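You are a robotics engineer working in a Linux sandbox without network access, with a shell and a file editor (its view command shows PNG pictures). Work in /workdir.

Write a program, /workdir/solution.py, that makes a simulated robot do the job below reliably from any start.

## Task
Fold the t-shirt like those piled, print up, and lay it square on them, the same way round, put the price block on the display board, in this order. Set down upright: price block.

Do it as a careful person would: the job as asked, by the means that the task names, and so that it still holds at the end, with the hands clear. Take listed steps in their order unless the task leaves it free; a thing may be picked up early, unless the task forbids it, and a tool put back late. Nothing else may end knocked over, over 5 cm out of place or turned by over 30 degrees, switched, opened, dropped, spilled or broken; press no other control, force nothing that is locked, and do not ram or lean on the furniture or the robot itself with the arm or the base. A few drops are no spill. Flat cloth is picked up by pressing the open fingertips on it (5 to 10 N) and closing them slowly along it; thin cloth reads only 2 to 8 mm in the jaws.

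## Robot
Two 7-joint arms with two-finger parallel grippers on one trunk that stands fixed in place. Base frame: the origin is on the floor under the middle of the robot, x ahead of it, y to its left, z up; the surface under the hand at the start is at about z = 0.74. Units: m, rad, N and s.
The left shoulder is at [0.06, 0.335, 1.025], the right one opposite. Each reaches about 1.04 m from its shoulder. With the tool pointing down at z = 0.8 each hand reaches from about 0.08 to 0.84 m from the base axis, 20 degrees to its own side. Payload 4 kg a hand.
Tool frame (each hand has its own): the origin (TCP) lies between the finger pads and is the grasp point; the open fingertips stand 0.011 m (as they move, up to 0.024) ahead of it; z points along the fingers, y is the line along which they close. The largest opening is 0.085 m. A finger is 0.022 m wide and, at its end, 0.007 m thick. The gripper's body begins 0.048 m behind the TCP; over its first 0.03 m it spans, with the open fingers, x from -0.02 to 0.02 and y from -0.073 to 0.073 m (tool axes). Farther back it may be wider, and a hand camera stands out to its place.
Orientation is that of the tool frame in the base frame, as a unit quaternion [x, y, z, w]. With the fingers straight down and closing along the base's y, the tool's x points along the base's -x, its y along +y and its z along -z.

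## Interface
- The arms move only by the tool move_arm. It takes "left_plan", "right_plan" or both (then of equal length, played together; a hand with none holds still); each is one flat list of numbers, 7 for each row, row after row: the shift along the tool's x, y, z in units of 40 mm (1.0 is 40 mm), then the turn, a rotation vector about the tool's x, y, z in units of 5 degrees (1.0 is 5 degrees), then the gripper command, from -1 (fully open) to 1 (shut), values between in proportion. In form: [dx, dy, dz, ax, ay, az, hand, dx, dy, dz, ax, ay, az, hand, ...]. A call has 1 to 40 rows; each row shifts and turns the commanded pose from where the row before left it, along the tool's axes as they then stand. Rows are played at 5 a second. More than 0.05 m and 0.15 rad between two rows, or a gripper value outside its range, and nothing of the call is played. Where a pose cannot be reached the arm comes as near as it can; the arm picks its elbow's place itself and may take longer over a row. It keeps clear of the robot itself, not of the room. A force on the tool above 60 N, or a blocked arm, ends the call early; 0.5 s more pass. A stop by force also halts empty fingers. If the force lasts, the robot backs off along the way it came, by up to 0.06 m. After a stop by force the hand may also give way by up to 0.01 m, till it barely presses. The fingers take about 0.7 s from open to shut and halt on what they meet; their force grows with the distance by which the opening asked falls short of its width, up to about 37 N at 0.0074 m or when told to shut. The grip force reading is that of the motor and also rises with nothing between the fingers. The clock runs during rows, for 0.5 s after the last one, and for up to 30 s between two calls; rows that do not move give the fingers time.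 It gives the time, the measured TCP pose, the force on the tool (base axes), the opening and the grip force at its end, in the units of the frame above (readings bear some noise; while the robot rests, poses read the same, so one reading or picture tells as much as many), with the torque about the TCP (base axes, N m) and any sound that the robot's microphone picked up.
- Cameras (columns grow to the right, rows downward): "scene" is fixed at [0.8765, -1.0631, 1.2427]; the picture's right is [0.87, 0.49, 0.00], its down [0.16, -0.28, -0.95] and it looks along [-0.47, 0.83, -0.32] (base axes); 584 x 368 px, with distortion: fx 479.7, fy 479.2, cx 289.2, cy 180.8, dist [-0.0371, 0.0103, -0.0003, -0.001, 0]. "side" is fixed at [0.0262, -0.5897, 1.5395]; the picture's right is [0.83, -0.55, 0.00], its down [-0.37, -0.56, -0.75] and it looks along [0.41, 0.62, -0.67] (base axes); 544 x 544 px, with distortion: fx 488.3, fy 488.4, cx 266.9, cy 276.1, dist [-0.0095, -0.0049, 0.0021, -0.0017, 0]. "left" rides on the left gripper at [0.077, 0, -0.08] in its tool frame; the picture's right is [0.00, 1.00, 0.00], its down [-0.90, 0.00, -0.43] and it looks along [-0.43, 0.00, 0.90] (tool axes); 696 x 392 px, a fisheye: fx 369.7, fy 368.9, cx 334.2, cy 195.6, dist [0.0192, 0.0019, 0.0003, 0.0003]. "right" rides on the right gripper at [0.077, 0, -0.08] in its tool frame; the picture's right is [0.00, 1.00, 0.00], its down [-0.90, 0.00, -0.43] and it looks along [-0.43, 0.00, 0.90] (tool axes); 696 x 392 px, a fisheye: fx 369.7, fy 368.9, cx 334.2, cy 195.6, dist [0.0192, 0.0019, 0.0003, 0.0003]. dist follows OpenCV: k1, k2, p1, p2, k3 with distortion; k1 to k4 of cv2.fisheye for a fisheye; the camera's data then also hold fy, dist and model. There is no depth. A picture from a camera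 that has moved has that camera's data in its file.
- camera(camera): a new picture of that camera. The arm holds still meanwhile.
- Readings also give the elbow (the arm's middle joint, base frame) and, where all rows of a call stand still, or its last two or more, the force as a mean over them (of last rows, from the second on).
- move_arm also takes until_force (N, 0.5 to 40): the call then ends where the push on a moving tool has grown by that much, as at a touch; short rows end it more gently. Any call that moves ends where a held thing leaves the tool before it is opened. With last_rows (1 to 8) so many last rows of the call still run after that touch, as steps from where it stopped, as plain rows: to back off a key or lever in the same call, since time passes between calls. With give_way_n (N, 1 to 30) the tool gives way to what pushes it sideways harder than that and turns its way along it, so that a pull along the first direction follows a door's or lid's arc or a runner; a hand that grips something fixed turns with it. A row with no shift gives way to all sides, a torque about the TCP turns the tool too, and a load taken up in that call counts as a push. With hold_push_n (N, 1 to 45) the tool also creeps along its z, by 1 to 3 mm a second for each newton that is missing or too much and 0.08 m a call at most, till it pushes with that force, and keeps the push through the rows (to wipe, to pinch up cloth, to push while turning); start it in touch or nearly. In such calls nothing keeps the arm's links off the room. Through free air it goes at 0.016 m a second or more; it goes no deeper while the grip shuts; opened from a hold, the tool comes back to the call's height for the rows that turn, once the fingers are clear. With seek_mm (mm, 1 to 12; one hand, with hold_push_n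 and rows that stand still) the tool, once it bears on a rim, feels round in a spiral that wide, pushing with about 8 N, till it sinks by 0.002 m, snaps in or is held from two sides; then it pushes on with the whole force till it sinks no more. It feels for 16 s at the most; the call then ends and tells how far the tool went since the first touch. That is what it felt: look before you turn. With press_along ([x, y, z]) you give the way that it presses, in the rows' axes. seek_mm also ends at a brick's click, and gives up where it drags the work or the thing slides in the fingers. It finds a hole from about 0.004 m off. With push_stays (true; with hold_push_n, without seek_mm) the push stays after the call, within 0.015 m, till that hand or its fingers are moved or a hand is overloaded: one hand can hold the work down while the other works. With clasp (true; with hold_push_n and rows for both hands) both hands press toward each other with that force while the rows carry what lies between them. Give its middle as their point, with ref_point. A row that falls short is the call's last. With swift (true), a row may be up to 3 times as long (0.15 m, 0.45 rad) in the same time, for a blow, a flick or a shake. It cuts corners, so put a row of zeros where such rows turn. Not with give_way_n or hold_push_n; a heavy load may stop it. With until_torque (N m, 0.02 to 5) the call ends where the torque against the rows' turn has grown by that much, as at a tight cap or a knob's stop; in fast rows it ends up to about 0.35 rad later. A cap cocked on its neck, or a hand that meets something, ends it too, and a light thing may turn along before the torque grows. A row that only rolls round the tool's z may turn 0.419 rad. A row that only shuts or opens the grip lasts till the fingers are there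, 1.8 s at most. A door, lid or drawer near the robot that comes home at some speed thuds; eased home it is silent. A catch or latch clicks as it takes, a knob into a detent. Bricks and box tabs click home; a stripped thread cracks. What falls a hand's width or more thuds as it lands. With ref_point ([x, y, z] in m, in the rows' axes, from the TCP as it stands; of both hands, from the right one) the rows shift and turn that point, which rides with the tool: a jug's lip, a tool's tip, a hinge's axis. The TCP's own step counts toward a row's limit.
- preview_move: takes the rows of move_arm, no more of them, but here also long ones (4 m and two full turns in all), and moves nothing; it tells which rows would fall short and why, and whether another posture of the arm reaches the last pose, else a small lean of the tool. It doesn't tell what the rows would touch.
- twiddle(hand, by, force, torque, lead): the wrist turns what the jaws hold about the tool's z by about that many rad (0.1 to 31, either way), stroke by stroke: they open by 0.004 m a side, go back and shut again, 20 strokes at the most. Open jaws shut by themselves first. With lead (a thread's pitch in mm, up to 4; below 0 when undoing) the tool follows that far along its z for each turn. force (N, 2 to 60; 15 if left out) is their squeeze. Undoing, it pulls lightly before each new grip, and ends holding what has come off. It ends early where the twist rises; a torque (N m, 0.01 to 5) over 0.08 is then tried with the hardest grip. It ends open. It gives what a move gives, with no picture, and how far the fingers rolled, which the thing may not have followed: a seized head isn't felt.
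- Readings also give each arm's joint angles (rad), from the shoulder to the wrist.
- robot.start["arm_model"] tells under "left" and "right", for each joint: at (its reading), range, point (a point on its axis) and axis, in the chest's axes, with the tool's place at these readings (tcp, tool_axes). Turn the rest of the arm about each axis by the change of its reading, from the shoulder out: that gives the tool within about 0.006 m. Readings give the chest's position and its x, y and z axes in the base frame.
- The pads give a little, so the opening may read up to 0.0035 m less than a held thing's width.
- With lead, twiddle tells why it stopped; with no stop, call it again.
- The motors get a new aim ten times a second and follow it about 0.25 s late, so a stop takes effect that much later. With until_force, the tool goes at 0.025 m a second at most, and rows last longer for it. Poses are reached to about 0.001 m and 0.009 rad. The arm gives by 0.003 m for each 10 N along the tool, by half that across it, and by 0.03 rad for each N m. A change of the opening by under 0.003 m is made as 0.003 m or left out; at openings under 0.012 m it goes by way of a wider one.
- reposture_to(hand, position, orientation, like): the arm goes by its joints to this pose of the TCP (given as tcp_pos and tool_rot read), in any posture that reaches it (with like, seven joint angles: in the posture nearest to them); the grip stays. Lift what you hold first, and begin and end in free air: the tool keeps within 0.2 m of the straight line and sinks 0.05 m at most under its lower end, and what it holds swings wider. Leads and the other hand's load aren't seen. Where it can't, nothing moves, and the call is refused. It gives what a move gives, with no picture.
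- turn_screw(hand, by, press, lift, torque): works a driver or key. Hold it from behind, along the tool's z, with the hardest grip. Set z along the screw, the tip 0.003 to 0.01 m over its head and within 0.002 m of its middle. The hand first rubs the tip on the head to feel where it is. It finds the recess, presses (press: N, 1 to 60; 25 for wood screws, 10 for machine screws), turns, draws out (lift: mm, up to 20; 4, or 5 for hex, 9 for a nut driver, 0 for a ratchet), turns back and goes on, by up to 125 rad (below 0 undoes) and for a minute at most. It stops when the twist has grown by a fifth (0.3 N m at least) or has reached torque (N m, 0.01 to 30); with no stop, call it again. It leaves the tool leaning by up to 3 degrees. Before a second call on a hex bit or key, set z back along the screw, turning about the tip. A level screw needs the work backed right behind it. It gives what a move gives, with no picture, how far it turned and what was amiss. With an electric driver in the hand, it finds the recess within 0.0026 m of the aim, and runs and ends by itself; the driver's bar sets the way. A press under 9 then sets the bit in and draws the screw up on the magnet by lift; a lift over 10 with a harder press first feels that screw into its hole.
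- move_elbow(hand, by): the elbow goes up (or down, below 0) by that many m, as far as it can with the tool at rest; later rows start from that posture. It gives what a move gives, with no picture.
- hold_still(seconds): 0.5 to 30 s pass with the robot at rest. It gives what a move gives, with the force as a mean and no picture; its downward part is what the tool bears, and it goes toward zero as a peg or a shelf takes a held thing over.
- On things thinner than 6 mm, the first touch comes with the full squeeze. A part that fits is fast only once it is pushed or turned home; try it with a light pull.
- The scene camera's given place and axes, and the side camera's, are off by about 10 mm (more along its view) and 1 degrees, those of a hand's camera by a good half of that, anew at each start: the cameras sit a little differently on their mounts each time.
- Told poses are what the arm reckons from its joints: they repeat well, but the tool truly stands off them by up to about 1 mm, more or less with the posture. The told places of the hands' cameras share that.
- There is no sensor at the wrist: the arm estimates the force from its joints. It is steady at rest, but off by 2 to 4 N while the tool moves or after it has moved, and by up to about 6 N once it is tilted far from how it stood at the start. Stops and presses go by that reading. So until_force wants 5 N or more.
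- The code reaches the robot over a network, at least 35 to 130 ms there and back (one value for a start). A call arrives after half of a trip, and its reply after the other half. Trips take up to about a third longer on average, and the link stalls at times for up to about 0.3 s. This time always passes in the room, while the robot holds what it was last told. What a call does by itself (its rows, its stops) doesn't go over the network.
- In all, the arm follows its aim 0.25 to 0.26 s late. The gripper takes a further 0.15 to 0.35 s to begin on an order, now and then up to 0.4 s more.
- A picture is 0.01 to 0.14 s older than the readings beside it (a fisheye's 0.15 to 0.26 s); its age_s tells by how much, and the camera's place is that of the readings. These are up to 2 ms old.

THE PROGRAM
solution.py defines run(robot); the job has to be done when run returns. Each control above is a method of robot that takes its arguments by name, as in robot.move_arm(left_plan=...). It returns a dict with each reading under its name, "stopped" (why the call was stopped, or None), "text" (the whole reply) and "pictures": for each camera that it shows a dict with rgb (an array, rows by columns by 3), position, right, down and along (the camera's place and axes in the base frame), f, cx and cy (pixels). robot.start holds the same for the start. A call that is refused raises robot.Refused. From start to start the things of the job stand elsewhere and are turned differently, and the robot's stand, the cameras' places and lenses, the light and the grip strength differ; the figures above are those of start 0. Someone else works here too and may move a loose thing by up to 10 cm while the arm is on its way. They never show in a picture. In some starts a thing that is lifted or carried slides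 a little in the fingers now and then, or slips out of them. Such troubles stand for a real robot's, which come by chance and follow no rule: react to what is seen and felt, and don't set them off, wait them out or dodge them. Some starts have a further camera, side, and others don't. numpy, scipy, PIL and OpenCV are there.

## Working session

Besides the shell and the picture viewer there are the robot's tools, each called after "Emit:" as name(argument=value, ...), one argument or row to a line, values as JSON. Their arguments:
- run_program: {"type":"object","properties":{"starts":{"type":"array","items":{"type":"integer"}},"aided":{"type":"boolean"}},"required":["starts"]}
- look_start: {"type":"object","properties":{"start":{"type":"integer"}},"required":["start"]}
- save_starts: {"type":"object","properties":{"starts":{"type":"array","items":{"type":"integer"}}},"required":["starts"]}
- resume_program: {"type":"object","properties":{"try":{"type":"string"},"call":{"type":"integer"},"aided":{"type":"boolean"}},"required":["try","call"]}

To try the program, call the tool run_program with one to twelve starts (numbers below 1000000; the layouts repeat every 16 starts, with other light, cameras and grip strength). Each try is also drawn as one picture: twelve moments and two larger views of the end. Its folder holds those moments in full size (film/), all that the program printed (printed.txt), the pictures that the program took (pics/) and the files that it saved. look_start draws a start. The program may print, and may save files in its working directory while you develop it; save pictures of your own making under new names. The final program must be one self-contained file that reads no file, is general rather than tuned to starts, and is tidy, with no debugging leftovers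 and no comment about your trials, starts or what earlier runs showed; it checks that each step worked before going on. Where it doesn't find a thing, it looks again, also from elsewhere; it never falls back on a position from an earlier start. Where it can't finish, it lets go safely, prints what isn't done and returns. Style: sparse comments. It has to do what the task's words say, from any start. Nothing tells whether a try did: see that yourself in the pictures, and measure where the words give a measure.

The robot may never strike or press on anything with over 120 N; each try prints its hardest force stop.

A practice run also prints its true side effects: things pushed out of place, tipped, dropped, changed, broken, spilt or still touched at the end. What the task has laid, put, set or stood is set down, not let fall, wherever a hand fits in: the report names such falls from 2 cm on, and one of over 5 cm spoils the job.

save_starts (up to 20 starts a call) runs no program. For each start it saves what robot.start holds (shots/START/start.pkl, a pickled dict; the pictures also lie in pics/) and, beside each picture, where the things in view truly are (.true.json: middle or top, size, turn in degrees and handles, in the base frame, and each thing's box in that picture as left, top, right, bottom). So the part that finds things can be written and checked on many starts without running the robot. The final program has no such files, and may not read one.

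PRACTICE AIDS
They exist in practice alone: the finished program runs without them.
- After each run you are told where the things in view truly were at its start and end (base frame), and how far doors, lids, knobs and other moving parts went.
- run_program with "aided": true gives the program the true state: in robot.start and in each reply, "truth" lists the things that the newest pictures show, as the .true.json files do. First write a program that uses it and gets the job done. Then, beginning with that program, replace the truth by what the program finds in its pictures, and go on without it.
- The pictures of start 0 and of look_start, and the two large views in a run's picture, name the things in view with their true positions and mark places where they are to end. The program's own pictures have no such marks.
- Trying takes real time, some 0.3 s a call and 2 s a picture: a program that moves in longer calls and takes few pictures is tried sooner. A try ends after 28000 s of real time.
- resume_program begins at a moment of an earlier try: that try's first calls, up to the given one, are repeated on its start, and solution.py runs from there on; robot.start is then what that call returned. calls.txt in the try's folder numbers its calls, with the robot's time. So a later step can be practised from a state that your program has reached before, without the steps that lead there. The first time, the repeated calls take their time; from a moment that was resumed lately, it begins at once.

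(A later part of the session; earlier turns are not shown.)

```bash
cd /workdir && cat src/c_view.py src/d_shapes.py src/e_scene.py src/g_block.py
```

```text
# ---------------------------------------------------------------- pictures

def finger_outline():
    """Points on the open pads' outline as a hand camera sees it, in the tool frame."""
    corners = np.array([[10.5, 43.8, 8.3], [10.5, 41.3, 8.3], [-8.2, 41.3, 8.3], [-8.2, 41.3, -20]]) / 1000
    line = np.concatenate([np.linspace(a, b, 7)[1:-1] for a, b in zip(corners, corners[1:])])
    return np.concatenate([line, line * [1, -1, 1]])


def sample(image, uv):
    return map_coordinates(image, [uv[..., 1], uv[..., 0]], order=1, mode="nearest")


def signed_distance(mask):
    mask = mask.astype(np.uint8)
    outside, inside = (cv2.distanceTransform(m, cv2.DIST_L2, 5) for m in (1 - mask, mask))
    return cv2.GaussianBlur(outside - inside + mask - 0.5, (0, 0), 0.8)


class View:
    """A hand camera's picture. mount: the camera's shift and turn on its mount, in its own axes."""

    def __init__(self, pic, mount=None):
        self.pic = pic
        self.rgb = np.asarray(pic["rgb"], np.uint8)
        self.remount(np.zeros(6) if mount is None else mount)

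    def remount(self, mount):
        told = np.array([self.pic[k] for k in ("right", "down", "along")], float).T
        self.origin = np.array(self.pic["position"], float) + told @ mount[:3]
        self.axes = told @ Rot.from_rotvec(mount[3:]).as_matrix()

    def project(self, points):
        d = (np.asarray(points, float) - self.origin) @ self.axes
        r = np.hypot(d[..., 0], d[..., 1]) + 1e-9
        t = np.arctan2(r, d[..., 2])
        scale = t * np.polyval([*self.pic["dist"][::-1], 1], t * t) / r
        return np.stack([self.pic["cx"] + self.pic["f"] * d[..., 0] * scale,
                         self.pic["cy"] + self.pic["fy"] * d[..., 1] * scale], -1)

    def target(self):
        """The place on the table in the middle of the picture."""
        return self.origin[:2] + self.axes[:2, 2] * (TABLE - self.origin[2]) / self.axes[2, 2]

    def find_mount(self, tcp, tool):
        """The mounting error that puts the open fingers where the picture shows them."""
        value = cv2.GaussianBlur(self.rgb.max(2).astype(np.float32), (0, 0), 0.7)
        dark = value < np.maximum(0.6 * cv2.dilate(value, np.ones((7, 7))), 0.45 * np.median(value))
        _, labels = cv2.connectedComponents(cv2.morphologyEx(dark.astype(np.uint8), cv2.MORPH_OPEN, np.ones((5, 5))))
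        distance = signed_distance(np.isin(labels, labels[-1][labels[-1] > 0]))
        points = tcp + finger_outline() @ tool.T
        spread = np.array([0.003, 0.003, 0.008, 0.006, 0.006, 0.006])

        def misfit(x):
            self.remount(x * spread)
            return np.concatenate([sample(distance, self.project(points)), x])

        fits = [least_squares(misfit, [x, y, 0, 0, 0, 0], loss="soft_l1", diff_step=1e-3)
                for x in (-1.5, 0.01, 1.5) for y in (-1, 1)]
        return min(fits, key=lambda f: f.cost).x * spread

    def colours(self):
        """The picture with the table made grey, at brightness 1."""
        rgb = self.rgb.astype(np.float32)
        flat = rgb[::3, ::3].reshape(-1, 3)
        grey = flat[(flat.min(1) > 0.68 * flat.max(1)) & (flat.max(1) > 60)]
        return rgb / (np.median(grey, 0) if len(grey) > 200 else np.float32(128))


class Map:
    """A picture laid out on the level plane at a height over the table. Rows run along x, columns along y."""

    def __init__(self, view, middle, reach, height, cell=0.0015):
        self.view, self.cell, self.height = view, cell, height
        self.corner = np.asarray(middle, float) - reach
        steps = np.arange(0, 2 * reach, cell)
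        self.xy = self.corner + np.stack(np.meshgrid(steps, steps, indexing="ij"), -1)
        uv = view.project(np.dstack([self.xy, np.full(self.xy.shape[:2], TABLE + height)])).astype(np.float32)
        self.rgb = cv2.remap(view.colours(), uv[..., 0], uv[..., 1], cv2.INTER_LINEAR)
        r, g, b = cv2.split(cv2.GaussianBlur(self.rgb, (0, 0), 0.001 / cell) + 0.01)
        self.warmth = 1 - b / np.minimum(r, 1.25 * g)
        self.red = np.minimum(r - g, r - 2 * g + b) > 0.06 + 0.16 * r
        self.print = self.tidy((b > 1.35 * r) & (b > 0.5))
        self.cloth = self.tidy((self.warmth > 0.36) & (r > 0.15) & (g > 0.5 * r))
        self.hidden = self.grow(self.tidy((np.maximum(r, b) < 0.4) & ~self.cloth, 0.008), 0.008)

    def disc(self, size):
        n = 2 * int(round(size / self.cell / 2)) + 1
        return cv2.getStructuringElement(cv2.MORPH_ELLIPSE, (n, n))

    def tidy(self, mask, size=0.003):
        return cv2.morphologyEx(mask.astype(np.uint8), cv2.MORPH_OPEN, self.disc(size)) > 0

    def grow(self, mask, by):
        return cv2.dilate(mask.astype(np.uint8), self.disc(2 * by)) > 0

    def read(self, layer, points):
        return sample(layer.astype(np.float32, copy=False), ((points - self.corner) / self.cell)[..., ::-1])

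    def seams(self):
        """How much darker than its surroundings the cloth is."""
        light = self.rgb[..., 0] + self.rgb[..., 1] + 0.01
        fine, coarse = (cv2.GaussianBlur(light, (0, 0), s / self.cell) for s in (0.001, 0.004))
        dark = np.clip(1 - fine / coarse, 0, 0.12) * self.cloth * ~self.hidden
        return cv2.GaussianBlur(dark, (0, 0), 0.002 / self.cell)

    def search(self, layer, model, angles, middle, radius):
        """The frame near the middle in which the model's points read most from the layer, and what they read."""
        layer = layer.astype(np.float32)
        allowed = np.linalg.norm(self.xy - middle, axis=2) < radius
        half = int(np.linalg.norm(model, axis=1).max() / self.cell) + 2
        found = []
        for angle in angles:
            kernel = np.zeros((2 * half + 1, 2 * half + 1), np.float32)
            np.add.at(kernel, tuple(np.round(model @ axes(angle) / self.cell).astype(int).T + half), 1)
            score = cv2.filter2D(layer, -1, kernel, borderType=cv2.BORDER_CONSTANT) * allowed
            found.append((score.max(), angle, *self.xy.reshape(-1, 2)[score.argmax()]))
        _, angle, *origin = max(found)

        def frame(d):
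            return Frame(origin + d[:2] * 0.002, angle + d[2])

        best = minimize(lambda d: -self.read(layer, frame(d).world(model)).mean(), np.zeros(3), method="Nelder-Mead",
                        bounds=[(-5, 5)] * 3, options={"initial_simplex": np.eye(4, 3), "xatol": 0.1})
        return frame(best.x), -best.fun

    def patches(self, mask, least):
        """The mask's patches of at least that area, largest first."""
        contours = cv2.findContours(mask.astype(np.uint8), cv2.RETR_EXTERNAL, cv2.CHAIN_APPROX_NONE)[0]
        contours = sorted(contours, key=cv2.contourArea, reverse=True)
        return [Patch(self, c) for c in contours if cv2.contourArea(c) * self.cell ** 2 > least]


class Patch:
    def __init__(self, chart, contour):
        self.map = chart
        self.mask = cv2.drawContours(np.zeros(chart.xy.shape[:2], np.uint8), [contour], 0, 1, -1) > 0
        self.outline = chart.corner + contour[:, 0, ::-1] * chart.cell
        self.area = self.mask.sum() * chart.cell ** 2
        self.middle = chart.xy[self.mask].mean(0)
        self.distance = signed_distance(self.mask) * chart.cell
        self.unseen = float(np.mean(chart.read(chart.hidden, self.outline)))

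    def beyond(self, points):
        """How far points lie outside of the patch."""
        return self.map.read(self.distance, points)

    def corners(self):
        """The outline's square corners: the tip and the directions of the two edges that leave it."""
        n = int(0.02 / self.map.cell)
        line = self.outline
        before, after = np.roll(line, n, 0) - line, np.roll(line, -n, 0) - line
        sharp = (before * after).sum(1) / (np.linalg.norm(before, axis=1) * np.linalg.norm(after, axis=1) + 1e-9)
        sharp[self.beyond(line + (before + after) / 2) > 0] = -1
        found = []
        while sharp.max() > -0.42:
            i = sharp.argmax()
            sharp[np.arange(i - n, i + n + 1) % len(line)] = -1
            edges = [line[(i + way * n) % len(line)] - line[(i + way * (n // 4)) % len(line)] for way in (-1, 1)]
            found.append((line[i], *map(azim, edges)))
        return found

    def match(self, model, guess, turns=range(-24, 25, 4)):
        """The frame that lays the model's points on the outline, and the share of them that then lie on it."""
        near = np.where(self.map.hidden, 0.5, 1 / (1 + (self.distance / 0.005) ** 2))
        frame, _ = self.map.search(near, model, guess.angle + np.array(turns), guess.origin, 0.08)
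        return frame, float(np.mean(abs(self.beyond(frame.world(model))) < 0.008))


class Frame:
    """A place and a direction on the table. Its own points are (along, to the left)."""

    def __init__(self, origin, angle):
        self.origin, self.angle = np.array(origin, float), float(angle)
        self.ahead, self.left = axes(angle)

    def world(self, points):
        return self.origin + np.asarray(points, float) @ axes(self.angle)

    def own(self, points):
        return (np.asarray(points, float) - self.origin) @ axes(self.angle).T


def both_sides(*lines, spacing=0.006):
    """Points along the lines and along their mirror images."""
    points = np.concatenate([np.linspace(a, b, int(norm(np.subtract(b, a)) / spacing) + 2)[:-1]
                             for line in lines for a, b in zip(line, line[1:])])
    return np.concatenate([points, points * [1, -1]])


def farthest(points, direction):
    reach = points @ direction
    return points[reach > reach.max() - 0.002].mean(0)


# ---------------------------------------------------------------- the things
# The shirt's cut, from the back of the neck: (toward the hem, to the side).
LENGTH, HALF_BODY = 0.42, 0.158
NECK, ARMHOLE = (-0.002, 0.063), (0.033, 0.138)
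BODY = both_sides([(-0.002, 0), (-0.008, 0.05), NECK, ARMHOLE], [(0.2, HALF_BODY), (LENGTH, HALF_BODY), (LENGTH, 0)])
HEM = both_sides([(-0.14, HALF_BODY), (0, HALF_BODY), (0, 0)])
COLLAR = both_sides([(0.06 * np.cos(t), 0.062 * np.sin(t)) for t in np.linspace(0, np.pi / 2, 12)])

BOARD_SIZE, BOARD_TOP = np.array([0.34, 0.23]), 0.012
PILE_SIZE, PILE_TOP = np.array([0.229, 0.189]), 0.053
PILE = both_sides([(-0.11, 0), (-0.11, 0.075), (-0.1, 0.083), (0.085, 0.09), (0.1, 0.06), (0.095, 0)])
BLOCK = np.array([0.03, 0.056, 0.036])


def rectangle(size):
    a, b = np.array(size) / 2
    return both_sides([(-a, 0), (-a, b), (a, b), (a, 0)])


def fit_box(patch, size):
    """The frame of the box whose top lies in the map's plane and that shows as the patch, and the misfit."""
    eye = patch.map.view.origin
    over = eye[2] - TABLE - patch.map.height
    ways = np.array([unit(a) for a in range(0, 360, 10)]).T
    seen = (patch.outline @ ways).max(0)
    corners = size[:2] / 2 * np.array([[1, 1], [1, -1], [-1, 1], [-1, -1]])

    def misfit(x):
        top = Frame(x[:2], np.degrees(x[2])).world(corners)
        foot = eye[:2] + (top - eye[:2]) * over / (over + size[2])
        least, most = (top @ ways).max(0), (np.concatenate([top, foot]) @ ways).max(0)
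        return 900 * (np.clip(seen, least, most) - seen) + 100 * (most - seen)

    best = min((least_squares(misfit, [*patch.middle, turn]) for turn in (-1, -0.3, 0.3, 1)), key=lambda f: f.cost)
    return Frame(best.x[:2], wrap(np.degrees(best.x[2]), 90)), float(np.sqrt(np.mean(best.fun ** 2))) / 1000


# ---------------------------------------------------------------- looking round

def looking_down(xy, height):
    """The pose that has the camera straight over the place."""
    return pose(np.array(xy) - [0.031, 0], height - 0.115, (25, 0), 0, OPEN)


class Scene:
    """Where things are. The bench is the free stretch of table beside the board, where the shirt is folded."""

    def __init__(self, robot, arms):
        self.robot, self.arms = robot, arms
        self.mount = {h: View(robot.start["pictures"][h]).find_mount(*arms.tcp(h)) for h in HANDS}
        self.bench = Frame([0.4, 0], 0)
        self.board = self.pile = None

    def view(self, hand):
        return View(self.robot.camera(camera=hand)["pictures"][hand], self.mount[hand])

    def parked(self, hand):
        return pose(self.bench.origin + [0.12, SIDE[hand] * 0.46], 0.22, (0, -10 * SIDE[hand]), 0, 0.035)

    def look(self, hand, xy, height):
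        self.arms.hurry({hand: [looking_down(xy, height)] * 2, OTHER[hand]: [self.parked(OTHER[hand])]})
        self.arms.untwist()
        view = self.view(hand)
        self.arms.raise_elbows()
        return view

    def looks(self, hand, xy, height):
        """Pictures from straight over a place and then, as long as more are asked for, from round it."""
        yield self.look(hand, xy, height)
        for aside in ([0, 0.15], [0, -0.15], [-0.12, 0]):
            yield self.look(hand, xy + aside, 0.52)

    def overviews(self):
        """The pictures from the start and then, as long as more are asked for, others from along the table."""
        yield [View(self.robot.start["pictures"][h], self.mount[h]) for h in HANDS]
        for y in (0.3, 0.05, 0.55):
            yield [self.look(h, [0.52, SIDE[h] * y], 0.52) for h in HANDS]

    def survey(self):
        """Finds the pile, chooses the bench and tells where the loose shirt lies."""
        piles, heaps = [], []
        for views in self.overviews():
            for view in views:
                chart = Map(view, view.target(), 0.4, 0.03, 0.003)
                for patch in chart.patches(chart.cloth & (chart.warmth > 0.52), 0.008):
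                    rim = (patch.distance > 0.009) & (patch.distance < 0.03) & ~chart.hidden
                    on_wood = np.mean(chart.warmth[rim] > 0.2) > 0.2
                    (piles if on_wood else heaps).append(patch)
            if piles and heaps:
                break
        else:
            raise Trouble("the t-shirt or its pile is not to be seen")
        pile, heap = (max(found, key=lambda p: p.area).middle for found in (piles, heaps))
        self.bench = Frame([0.4, (pile[1] + heap[1]) / 2], 0)
        self.see_pile(pile)
        y = min(self.board.world(rectangle(BOARD_SIZE))[:, 1].min() - 0.3, max(0, heap[1] + 0.15))
        turn = np.clip(-45 * y, -8, 13)
        self.bench = Frame([max(self.board.origin[0] - 0.225, 0.39), y - 0.15 * unit(turn)[1]], turn)
        return heap

    def see_board(self, view, near):
        """Takes the board's place from the picture. False if it doesn't show it."""
        chart = Map(view, near, 0.3, BOARD_TOP)
        for patch in chart.patches(chart.tidy(chart.warmth > 0.2) & ~chart.hidden, 0.03):
            board, share = patch.match(rectangle(BOARD_SIZE), Frame(patch.middle, 0), range(-40, 41, 4))
            if share > 0.55:
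                self.board = board
                return True
        return False

    def see_pile(self, near):
        for view in self.looks("left", near - [0.05, 0], 0.42):
            if self.see_board(view, near):
                chart = Map(view, near, 0.25, PILE_TOP - 0.005)
                for patch in chart.patches(chart.tidy(chart.cloth & (chart.warmth > 0.52), 0.01), 0.02):
                    self.pile, share = patch.match(PILE, Frame(patch.middle, self.board.angle))
                    if share > 0.6:
                        return
        raise Trouble("the pile is not to be seen")

    def see_shirt(self, near, height, level=0.005):
        for view in self.looks("right", near, height):
            chart = Map(view, near, 0.45, level)
            beside = (abs(self.board.own(chart.xy)) > BOARD_SIZE / 2 + 0.012).any(-1)
            cloth = chart.cloth | chart.grow(chart.print & chart.grow(chart.cloth, 0.03), 0.005)
            for patch in chart.patches(cloth & beside & (chart.xy[..., 1] < self.board.origin[1]), 0.01):
                if patch.unseen < 0.25:
                    return patch
        raise Trouble("the t-shirt is not to be seen")


# ---------------------------------------------------------------- the price block

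class Pricing:
    def __init__(self, scene):
        self.scene, self.arms = scene, scene.arms
        board = scene.board
        free = (-BOARD_SIZE[0] / 2, board.own(scene.pile.origin)[0] - PILE_SIZE[0] / 2 - 0.015)
        self.goal = Frame(board.world([np.mean(free), 0]), board.angle)

    def on_board(self, xy):
        return (abs(self.scene.board.own(xy)) < BOARD_SIZE / 2).all()

    def spot(self, view, near, reach):
        """The block's frame and whether it stands upright; None if the picture doesn't show it."""
        chart = Map(view, near, reach, BLOCK[2], 0.002)
        for rough in chart.patches(chart.red, 0.0008):
            close = Map(view, rough.middle, 0.08, BLOCK[2] + BOARD_TOP * self.on_board(rough.middle), 0.001)
            for patch in close.patches(close.red, 0.0008):
                block, misfit = fit_box(patch, BLOCK)
                if misfit < 0.006:
                    return block, misfit < fit_box(patch, BLOCK[::-1])[1] + 0.0003
        return None

    def find(self):
        near = self.scene.board.world([-0.08, 0.06])
        for view in self.scene.looks("left", near, 0.38):
            found = self.scene.see_board(view, near) and self.spot(view, near, 0.4)
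            if found:
                return found
        raise Trouble("the price block is not to be seen")

    def move(self, block):
        a, goal = self.arms, self.goal
        squeezed, lean = BLOCK[1] - 0.012, 0

        def hand_at(frame, z, opening, tilt=None):
            return pose(frame.origin, z + 0.007, (lean if tilt is None else tilt) * frame.ahead, frame.angle, opening)

        def check_grip():
            if abs(a.width("left") - BLOCK[1]) > 0.006:
                raise Trouble("the price block is not in the fingers")

        for _ in range(5):
            lean = min((8, 4, 0, -4, -8, 16, 24),
                       key=lambda t: max(0, *(max(strain("left", hand_at(f, 0, BLOCK[1], t))) for f in (block, goal))))
            floor = BOARD_TOP * self.on_board(block.origin)
            clear = alter(a.at["left"], z=max(a.at["left"][2], 0.13))
            a.go({"left": [clear, hand_at(block, 0.12, OPEN)] + [hand_at(block, floor + 0.045, OPEN)] * 2})
            found = self.spot(self.scene.view("left"), block.origin, 0.2)
            if not found:
                raise Trouble("the price block has been moved")
            before, block = block, found[0]
            if norm(before.origin - block.origin) < 0.012:
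                break
        a.go({"left": [hand_at(block, floor + z, 0.075) for z in (0.045, 0)] + [hand_at(block, floor, squeezed)] * 4}, 0.02)
        check_grip()
        along, across = goal.own(block.origin)
        aside = np.sign(across) * max(abs(across), 0.18)
        round_pile = [[along, aside], [-0.004, aside]] if along > 0.015 else []
        way = [block, *(Frame(goal.world(p), goal.angle) for p in round_pile), goal]
        a.go({"left": [hand_at(f, 0.04, squeezed) for f in way]}, 0.025)
        self.scene.view("left")
        check_grip()
        a.feel("left", hand_at(goal, BOARD_TOP - 0.004, squeezed), 6)
        log(a, "block")

    def let_go(self):
        s = alter(self.arms.at["left"], opening=0.078)
        self.arms.go({"left": [s, s, s, alter(s, up=0.04), alter(s, z=max(s[2] + 0.04, 0.17))]}, 0.03)

    def run(self):
        for tries_left in range(5, -1, -1):
            block, upright = self.find()
            if self.on_board(block.world(rectangle(BLOCK[:2]))) and abs(self.goal.own(block.origin)[0]) < 0.025:
                if not upright:
                    raise Trouble("the price block has fallen over")
                return
            if tries_left:
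                with suppress(Trouble):
                    self.move(block)
                self.let_go()
        raise Trouble("the price block would not stay in the fingers")


def run(robot):
    scene = Scene(robot, Arms(robot))
    Folding(scene).run()
    Pricing(scene).run()
```

```bash
cd /workdir && cat dev/dbg.py dev/var.py dev/build.sh dev/tab.py dev/stages.py dev/off.py dev/ev.sh dev/lib.py; ls runs | tail -30; ls runs/017_start32* runs/017_start35/pics 2>/dev/null | head -80
```

```text
import time as _time, traceback as _tb
_T0 = _time.time()
TRUTH = {}; _SEEN = set(); _N = [0]
def start_id(robot):
    return min(IDS, key=lambda s: np.linalg.norm(np.array(IDS[s]) - robot.start["left_tcp_pos"]))
def _s(x):
    if isinstance(x, (np.ndarray, float)): return str(np.round(x, 3).tolist())
    if isinstance(x, Frame): return f"{_s(x.origin)} {x.angle:.1f}"
    if isinstance(x, (tuple, list)): return " ".join(_s(v) for v in x)
    if isinstance(x, (str, int, bool, np.bool_, dict)): return str(x)
    return ""
def print(*a):
    with open("log.txt", "a") as f: f.write(_s(a) + "\n")
def log(arms, tag):
    s = arms.reading
    print(f"{tag} t={s['t']:.0f} real={_time.time()-_T0:.0f}", *[f"| {h[0]} at={np.round(arms.at[h][:3],3).tolist()} w={arms.width(h)*1000:.1f} F={s[h+'_ft_force']} o={np.round(arms.at[h][3:6]).astype(int).tolist()}" for h in HANDS if arms.at[h][6] < 0.02 or tag == "block"])
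def _wrap(owner, name, after=None, args=False):
    f = owner[name] if isinstance(owner, dict) else getattr(owner, name, None)
    if f is None: return
    def g(*a, **k):
        if args: print(">" + name, "#%d" % _N[0], a)
        try: r = f(*a, **k)
        except Trouble as e:
            print("Trouble in", name, str(e)); raise
        if after: after(a, r)
        elif r is not None: print(name, r, "#%d" % _N[0])
        return r
    if isinstance(owner, dict): owner[name] = g
    else: setattr(owner, name, g)
_wrap(Scene, "see_pile", lambda a, r: print("board", a[0].board, "pile", a[0].pile))
_wrap(Scene, "survey", lambda a, r: print("bench", a[0].bench))
_wrap(Patch, "match")
for _n in ("flat_frame", "strip_frame"): _wrap(globals(), _n)
for _n in ("pinch", "carry"): _wrap(Folding, _n, lambda a, r, n=_n: log(a[0].arms, n))
for _c in (Folding, Pricing):
    for _n in list(vars(_c)):
        if _n[0] != "_" and _n not in ("pinch", "carry", "see", "approach", "let_go", "on_board", "hand_at", "check_grip"): _wrap(_c, _n, args=_n.startswith(("lay", "turn", "fold", "move", "shake", "put", "stand")))
_wrap(Arms, "go", lambda a, r: None)
class Spy:
    def __init__(self, robot):
        self._r = robot; self.start = robot.start; self.Refused = robot.Refused; self._note(robot.start)
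    def _note(self, r):
        for t in r.get("truth", []):
            if "centre" in t: TRUTH[t["name"]] = t
    def __getattr__(self, name):
        def call(**kw):
            _N[0] += 1
            r = getattr(self._r, name)(**kw)
            self._note(r)
            if name == "camera":
                t = TRUTH.get("yellow t-shirt")
                print("   pic", _N[0], kw["camera"], *(["truth", str(t["own_corners"]), str(t["neck"]), t["lies_open"], t["top_z"]] if t else []))
            elif name != "preview_move":
                extra = [l for l in r["text"].split("\n") if l and not l.startswith(("t:", "left_", "right_", "chest", "left joints", "right joints", "stops so far"))]
                extra = [l for l in extra if not (l.startswith("hardest") and l in _SEEN)]; _SEEN.update(extra)
                if extra: print("   !!", _N[0], extra, str(r["left_joint angles"]), str(r["right_joint angles"]))
            return r
        return call
_run = run
def run(robot):
    try:
        _run(Spy(robot))
        print("END real", int(_time.time() - _T0))
    except Exception:
        print(_tb.format_exc())

_run0 = run
def run(robot):
    global P
    k = start_id(robot)
    P = dict(o=("sc", "cs")[k % 2], to=(0.018, 0.026)[k // 2 % 2], half=(0.086, 0.091)[k // 3 % 2], arc=(0.6, 0.8)[(k + 1) // 2 % 2], hx=(0.022, 0.032)[k // 6 % 2], wipe=((0.015, 0.003), (0.04, 0.008), (0.04, 0.016))[k % 3], press=k % 4 < 2)
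    print(P)
    _run0(robot)
#!/bin/bash
cd /workdir; cat src/*.py dev/idtab.py dev/var.py dev/dbg.py > solution.py
exec(open('/workdir/dev/off.py').read())
ims=[]
for R in runs(sys.argv[1]):
  try:
    E=events(R); sc=scene_of(R); p=sc.pile
    e=[e for e in E if e[0]=='>fold_in_half'][-1]; b=frames(e[2])[0]; st=see(sc,e[1]['right'],0.008)
    e=[e for e in E if e[0]=='>lay_on_pile'][-1]; sh=see(sc,e[1]['right'],0.012); b=at_neck(sh,b); s1=b.own(sh.outline); T1=truth_of(e[1]['right'])
    Sc=[f for f in shots(R) if 'scene' in f]
    if Sc: ims.append(label(crop(Sc[-1],[*p.origin,0.8],0.19,480,300),R[-2:]))
    out=[R.split('start')[1],'hemW',mm(sum(side_reach(st,b,s,0.38,0.41) for s in(1,-1))),'L',[mm(s1[abs(s1[:,1]-y)<0.01,0].max()) for y in(0.055,-0.055)],'W',[mm(sum(side_reach(sh,b,s,x-0.02,x+0.02) for s in(1,-1))) for x in(0.06,0.18)]]
    if T1:
        T2=truth_of(final_pic(R))[0]
        out+=['hem',mm(b.own(T1[0][:2,:2])),'->',mm(p.own(T2[:2,:2])),mm(T2[:2,2]-0.793),'neck',mm(p.own(T2[4,:2])),'top',mm(T1[1]-0.74),[mm(truth_of(f)[1]-0.793) for f in Sc]]
    out+=['blk',[re.search(r'at=\[.*?, .*?, (.*?)\]',e[2]).group(1) for e in E if e[0]=='block'][-1:]]
    print(*out)
  except Exception as x: print(R,repr(x))
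if ims: cv2.imwrite('/tmp/m2.jpg',grid(ims,4))
exec(open('/workdir/dev/lib.py').read())
def upright(f,F,c,W,H,level,cell,pts=()):
    m=Map(view(f),F.world([c,0]),max(W,H)/2+0.05,level,cell); im=draw(m,pts); n=im.shape[0]
    im=cv2.warpAffine(im,cv2.getRotationMatrix2D((n/2,n/2),-F.angle,1),(n,n)); w,h=int(W/cell/2),int(H/cell/2)
    return np.ascontiguousarray(im[n//2-h:n//2+h,n//2-w:n//2+w])
def events(R):
    """(step name, the newest picture of each camera before it)"""
    files=shots(R); k=0; last={}; out=[]
    for l in open(R+'/log.txt'):
        if l.startswith('   pic'):
            if k<len(files): last=dict(last,**{l.split()[2]:files[k]})
            k+=1
        else: out.append((l.split()[0] if l.split() else '',last,l))
    return out
def frames(l): return [Frame(eval(m[0]),float(m[1])) for m in re.findall(r'(\[[^\[\]]*\]) (-?[\d.]+)',l)]
def label(im,t): cv2.putText(im,t,(2,12),0,0.45,(255,255,255),1); return im
def grid(ims,n):
    H,W=(max(i.shape[k] for i in ims) for k in(0,1)); ims=[np.pad(i,((0,H-i.shape[0]),(0,W-i.shape[1]),(0,0))) for i in ims]
    ims+=[ims[0]*0]*(-len(ims)%n); return np.vstack([np.hstack(ims[i:i+n]) for i in range(0,len(ims),n)])
def final_pic(R):
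    E=events(R); c=[e[1]['left'] for e in E if e[0] in('see_collar','inspect') and json.load(open(e[1]['left'][:-4]+'.json'))['position'][2]>1.12]
    return c[-1] if c else None
if __name__=='__main__':
  cell=float(sys.argv[2]) if len(sys.argv)>2 else 0.0022
  ims=[]
  for R in runs(sys.argv[1]):
    E=events(R); row=[]
    for name,key,W in(('>fold_side','right',0.54),('>fold_side','left',0.4),('>fold_in_half','',0.27),('>lay_on_pile','',0.27)):
        e=[e for e in E if e[0]==name and key in e[2]]
        if not e: break
        b=frames(e[-1][2])[0]
        row.append(upright(e[-1][1]['right'],b,0.2,W,0.48,0.008,cell,[b.world(both_sides([(0,0),(0,0.095),(0.42,0.095),(0.42,0)],spacing=0.035))]))
    if not row: continue
    if final_pic(R):
        p=frame(R,'pile'); row.append(cv2.resize(upright(final_pic(R),p,0,0.28,0.32,0.066,cell*0.667,[p.world(rectangle(PILE_SIZE))[::3]]),(int(0.28/cell/0.667),row[0].shape[0])))
    tag=' '.join(str(v) for v in eval(open(R+'/log.txt').readline()).values()) if open(R+'/log.txt').read(1)=='{' else ''
    ims.append(label(np.hstack(row),R.split('start')[1]+': '+tag+' hems %d'%sum(e[0]=='>lay_by_hem' for e in E)+' turns %d'%sum(e[0]=='>turn_in' for e in E)))
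  cv2.imwrite('/tmp/m1.jpg',grid(ims,2))
exec(open('/workdir/dev/stages.py').read().split('if __name__')[0])
for f in ('e_scene','f_fold','g_block'): exec(open(f'/workdir/src/{f}.py').read())
mm=lambda x:np.round(np.array(x)*1000).astype(int).tolist()
def scene_of(R):
    sc=Scene.__new__(Scene); sc.bench=frame(R,'bench'); sc.board=frame(R,'board'); sc.pile=frame(R,'pile'); sc.arms=None; return sc
def see(sc,f,lev=0.005):
    v=view(f); sc.looks=lambda *a:[v]; return sc.see_shirt(v.target(),0,lev)
def truth_of(f):
    R=os.path.dirname(os.path.dirname(f)); l=[l for l in open(R+'/log.txt') if l.startswith('   pic')][shots(R).index(f)]
    m=re.search(r'(\[\[.*\]\]) (\[.*\]) (\S+) (\S+)',l)
    return (np.array(eval(m.group(1))+[eval(m.group(2))]),float(m.group(4))) if m else None
#!/bin/bash
# ev.sh run [pattern]
cd /workdir; date
for R in $(ls -d runs/$1_* | sort -V); do echo "== ${R#*_}"; grep -E "^(${2:-xxx}|.*Error|.*Refused|   !!)" $R/log.txt | grep -v "changed by as much" | sed -E 's/ hand out of reach, approached as far as the arm can//; s/\(1 is at the shoulder\)//; s/row [0-9]+ \(//; s/\(the readings.*one//' | cut -c1-${3:-120}; done
import sys,json,pickle,glob,re,os
sys.path.insert(0,'/workdir/dev')
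from mont import mont
for _f in ('a_head','b_arm','c_view','d_shapes'): exec(open(f'/workdir/src/{_f}.py').read())
def loadpic(f):
    p=json.load(open(f[:-4]+'.json')); p['rgb']=cv2.imread(f)[...,::-1].copy(); return p
_M={}
def view(f):
    d=os.path.dirname(f); h='left' if 'left' in f else 'right'
    if (d,h) not in _M:
        cf=f'{d}/mount_{h}.npy'
        if not os.path.exists(cf):
            p=loadpic(f'{d}/000_{h}.png'); A=np.array([p[k] for k in ('right','down','along')]).T
            R=A@np.array([[0,1,0],[-0.9028,0,-0.4301],[-0.4301,0,0.9028]])
            np.save(cf,View(p).find_mount(np.array(p['position'])-R@[0.077,0,-0.08],R))
        _M[d,h]=np.load(cf)
    return View(loadpic(f),_M[d,h])
def draw(m,pts=(),label='',cols=((0,0,255),(255,0,0),(0,255,0),(255,0,255))):
    im=np.ascontiguousarray(np.clip(m.rgb[...,::-1]*150,0,255).astype(np.uint8))
    for P,c in zip(pts,cols):
        for p in np.atleast_2d(P): cv2.circle(im,tuple(int(round(a)) for a in ((p-m.corner)/m.cell)[::-1]),1 if len(np.atleast_2d(P))>8 else 3,c,-1)
    im=np.ascontiguousarray(im[::-1,::-1]); cv2.putText(im,label,(2,12),0,0.42,(255,255,255),1); return im
def runs(pre): return sorted(glob.glob(f'/workdir/runs/{pre}*'),key=lambda r:[int(x) for x in re.findall(r'\d+',r)])
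def truths(R):
    return [np.array(eval(re.search(r'\[\[.*\]\]',l).group(0))) for l in open(R+'/log.txt') if 'truth' in l]
def shots(R): return [f for f in sorted(glob.glob(R+'/pics/*.png')) if '/000_' not in f]
def crop(f,c,half,W=400,H=300):
    p=loadpic(f); A=np.array([p[k] for k in('right','down','along')]); d=A@(np.array(c)-p['position'])
    u,v=p['cx']+p['f']*d[0]/d[2],p['cy']+p['f']*d[1]/d[2]; k=W/2/(p['f']*half/d[2])
    return cv2.warpAffine(cv2.imread(f),np.array([[k,0,W/2-u*k],[0,k,H/2-v*k]]),(W,H),flags=cv2.INTER_CUBIC)
def truths5(R):
    out=[]
    for l in open(R+'/log.txt'):
        if 'truth' in l:
            m=re.search(r'(\[\[.*\]\]) (\[.*\]) (\S+) (\S+)',l); out.append((np.array(eval(m.group(1))+[eval(m.group(2))]),float(m.group(4))))
    return out
def frame(R,tag):
    m=re.findall(r'(?<![_>])'+tag+r' (\[.*?\]) (\S+)',open(R+'/log.txt').read())[-1]; return Frame(eval(m[0]),float(m[1]))
013_start4
013_start5
013_start6
013_start7
013_start8
013_start9
016_start20
016_start21
016_start22
016_start23
016_start24
016_start25
016_start26
016_start27
016_start28
016_start29
016_start30
016_start31
017_start28
017_start35
017_start36
017_start37
017_start38
017_start39
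017_start40
017_start41
017_start42
017_start43
017_start45
017_start46
runs/017_start35/pics:
000_left.json
000_left.png
000_right.json
000_right.png
000_scene.json
000_scene.png
000_side.json
000_side.png
004_left.json
004_left.png
006_right.json
006_right.png
012_right.json
012_right.png
022_right.json
022_right.png
033_right.json
033_right.png
043_right.json
043_right.png
051_right.json
051_right.png
059_right.json
059_right.png
067_right.json
067_right.png
077_left.json
077_left.png
079_right.json
079_right.png
088_left.json
088_left.png
089_right.json
089_right.png
095_left.json
095_left.png
096_scene.json
096_scene.png
098_left.json
098_left.png
100_left.json
100_left.png
104_left.json
104_left.png
108_left.json
108_left.png
mount_left.npy
mount_right.npy
```

View /workdir/start0/pics/000_side.png

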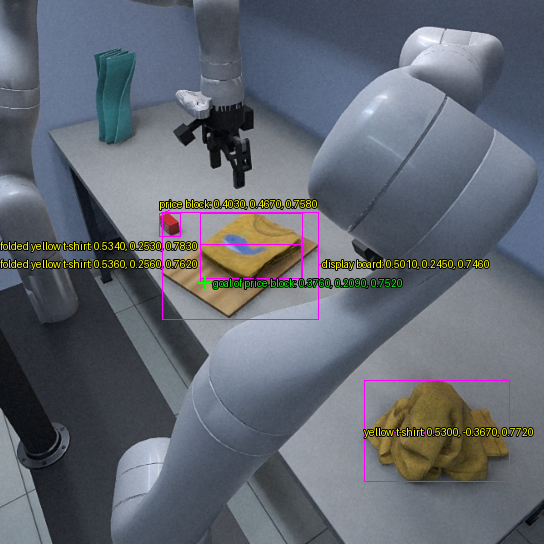

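```bash
cd /workdir && python3 dev/stages.py 017 0.002 && python3 dev/tab.py 017
```

```text
28 hemW 144 L [206, 212] W [177, 195] hem [[38, 5], [28, -32]] -> [[72, 93], [44, -29]] [0, 12] neck [108, -4] top 50 [42, 37] blk ['0.015']
35 hemW 124 L [196, 211] W [175, 182] hem [[14, 13], [10, -35]] -> [[70, 55], [56, -67]] [2, 2] neck [104, -2] top 47 [45] blk ['0.02']
36 hemW 145 L [206, 218] W [169, 176] hem [[5, -9], [10, -25]] -> [[79, -16], [63, -50]] [8, 11] neck [98, -8] top 41 [39, 38] blk ['0.019']
37 hemW 147 L [210, 213] W [175, 191] hem [[18, 0], [0, -27]] -> [[72, 36], [76, -56]] [20, 12] neck [89, 4] top 45 [38, 36] blk ['0.02']
38 hemW 155 L [193, 201] W [183, 178] hem [[9, -7], [-18, -49]] -> [[121, 69], [96, -90]] [-5, 17] neck [102, 2] top 46 [42] blk ['0.02']
39 hemW 160 L [196, 208] W [171, 192] hem [[5, -2], [22, -70]] -> [[90, 61], [47, -99]] [2, 11] neck [109, -9] top 56 [39] blk ['0.019']
40 hemW 134 L [200, 206] W [162, 168] hem [[4, -16], [10, -37]] -> [[83, 39], [55, -27]] [2, 9] neck [92, -3] top 49 [42, 39] blk ['0.017']
41 hemW 137 L [213, 207] W [164, 194] hem [[16, -2], [-3, -15]] -> [[94, 82], [84, -86]] [10, 9] neck [95, -1] top 46 [37, 35] blk ['0.015']
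42 hemW 164 L [203, 216] W [186, 192] hem [[38, 10], [23, -34]] -> [[73, 52], [38, -39]] [3, 3] neck [123, -11] top 47 [39] blk ['0.018']
43 hemW 153 L [208, 202] W [202, 185] hem [[8, 10], [23, -129]] -> [[85, 95], [80, -122]] [-6, -4] neck [118, -10] top 46 [37] blk ['0.019']
45 hemW 152 L [204, 222] W [178, 201] hem [[42, -1], [30, -52]] -> [[55, 134], [35, -106]] [-48, -14] neck [117, -2] top 53 [43, 43] blk ['0.015']
46 hemW 139 L [205, 201] W [174, 176] hem [[14, 18], [-5, -49]] -> [[75, 96], [50, -45]] [-6, 11] neck [115, -1] top 53 [45] blk ['0.017']
```

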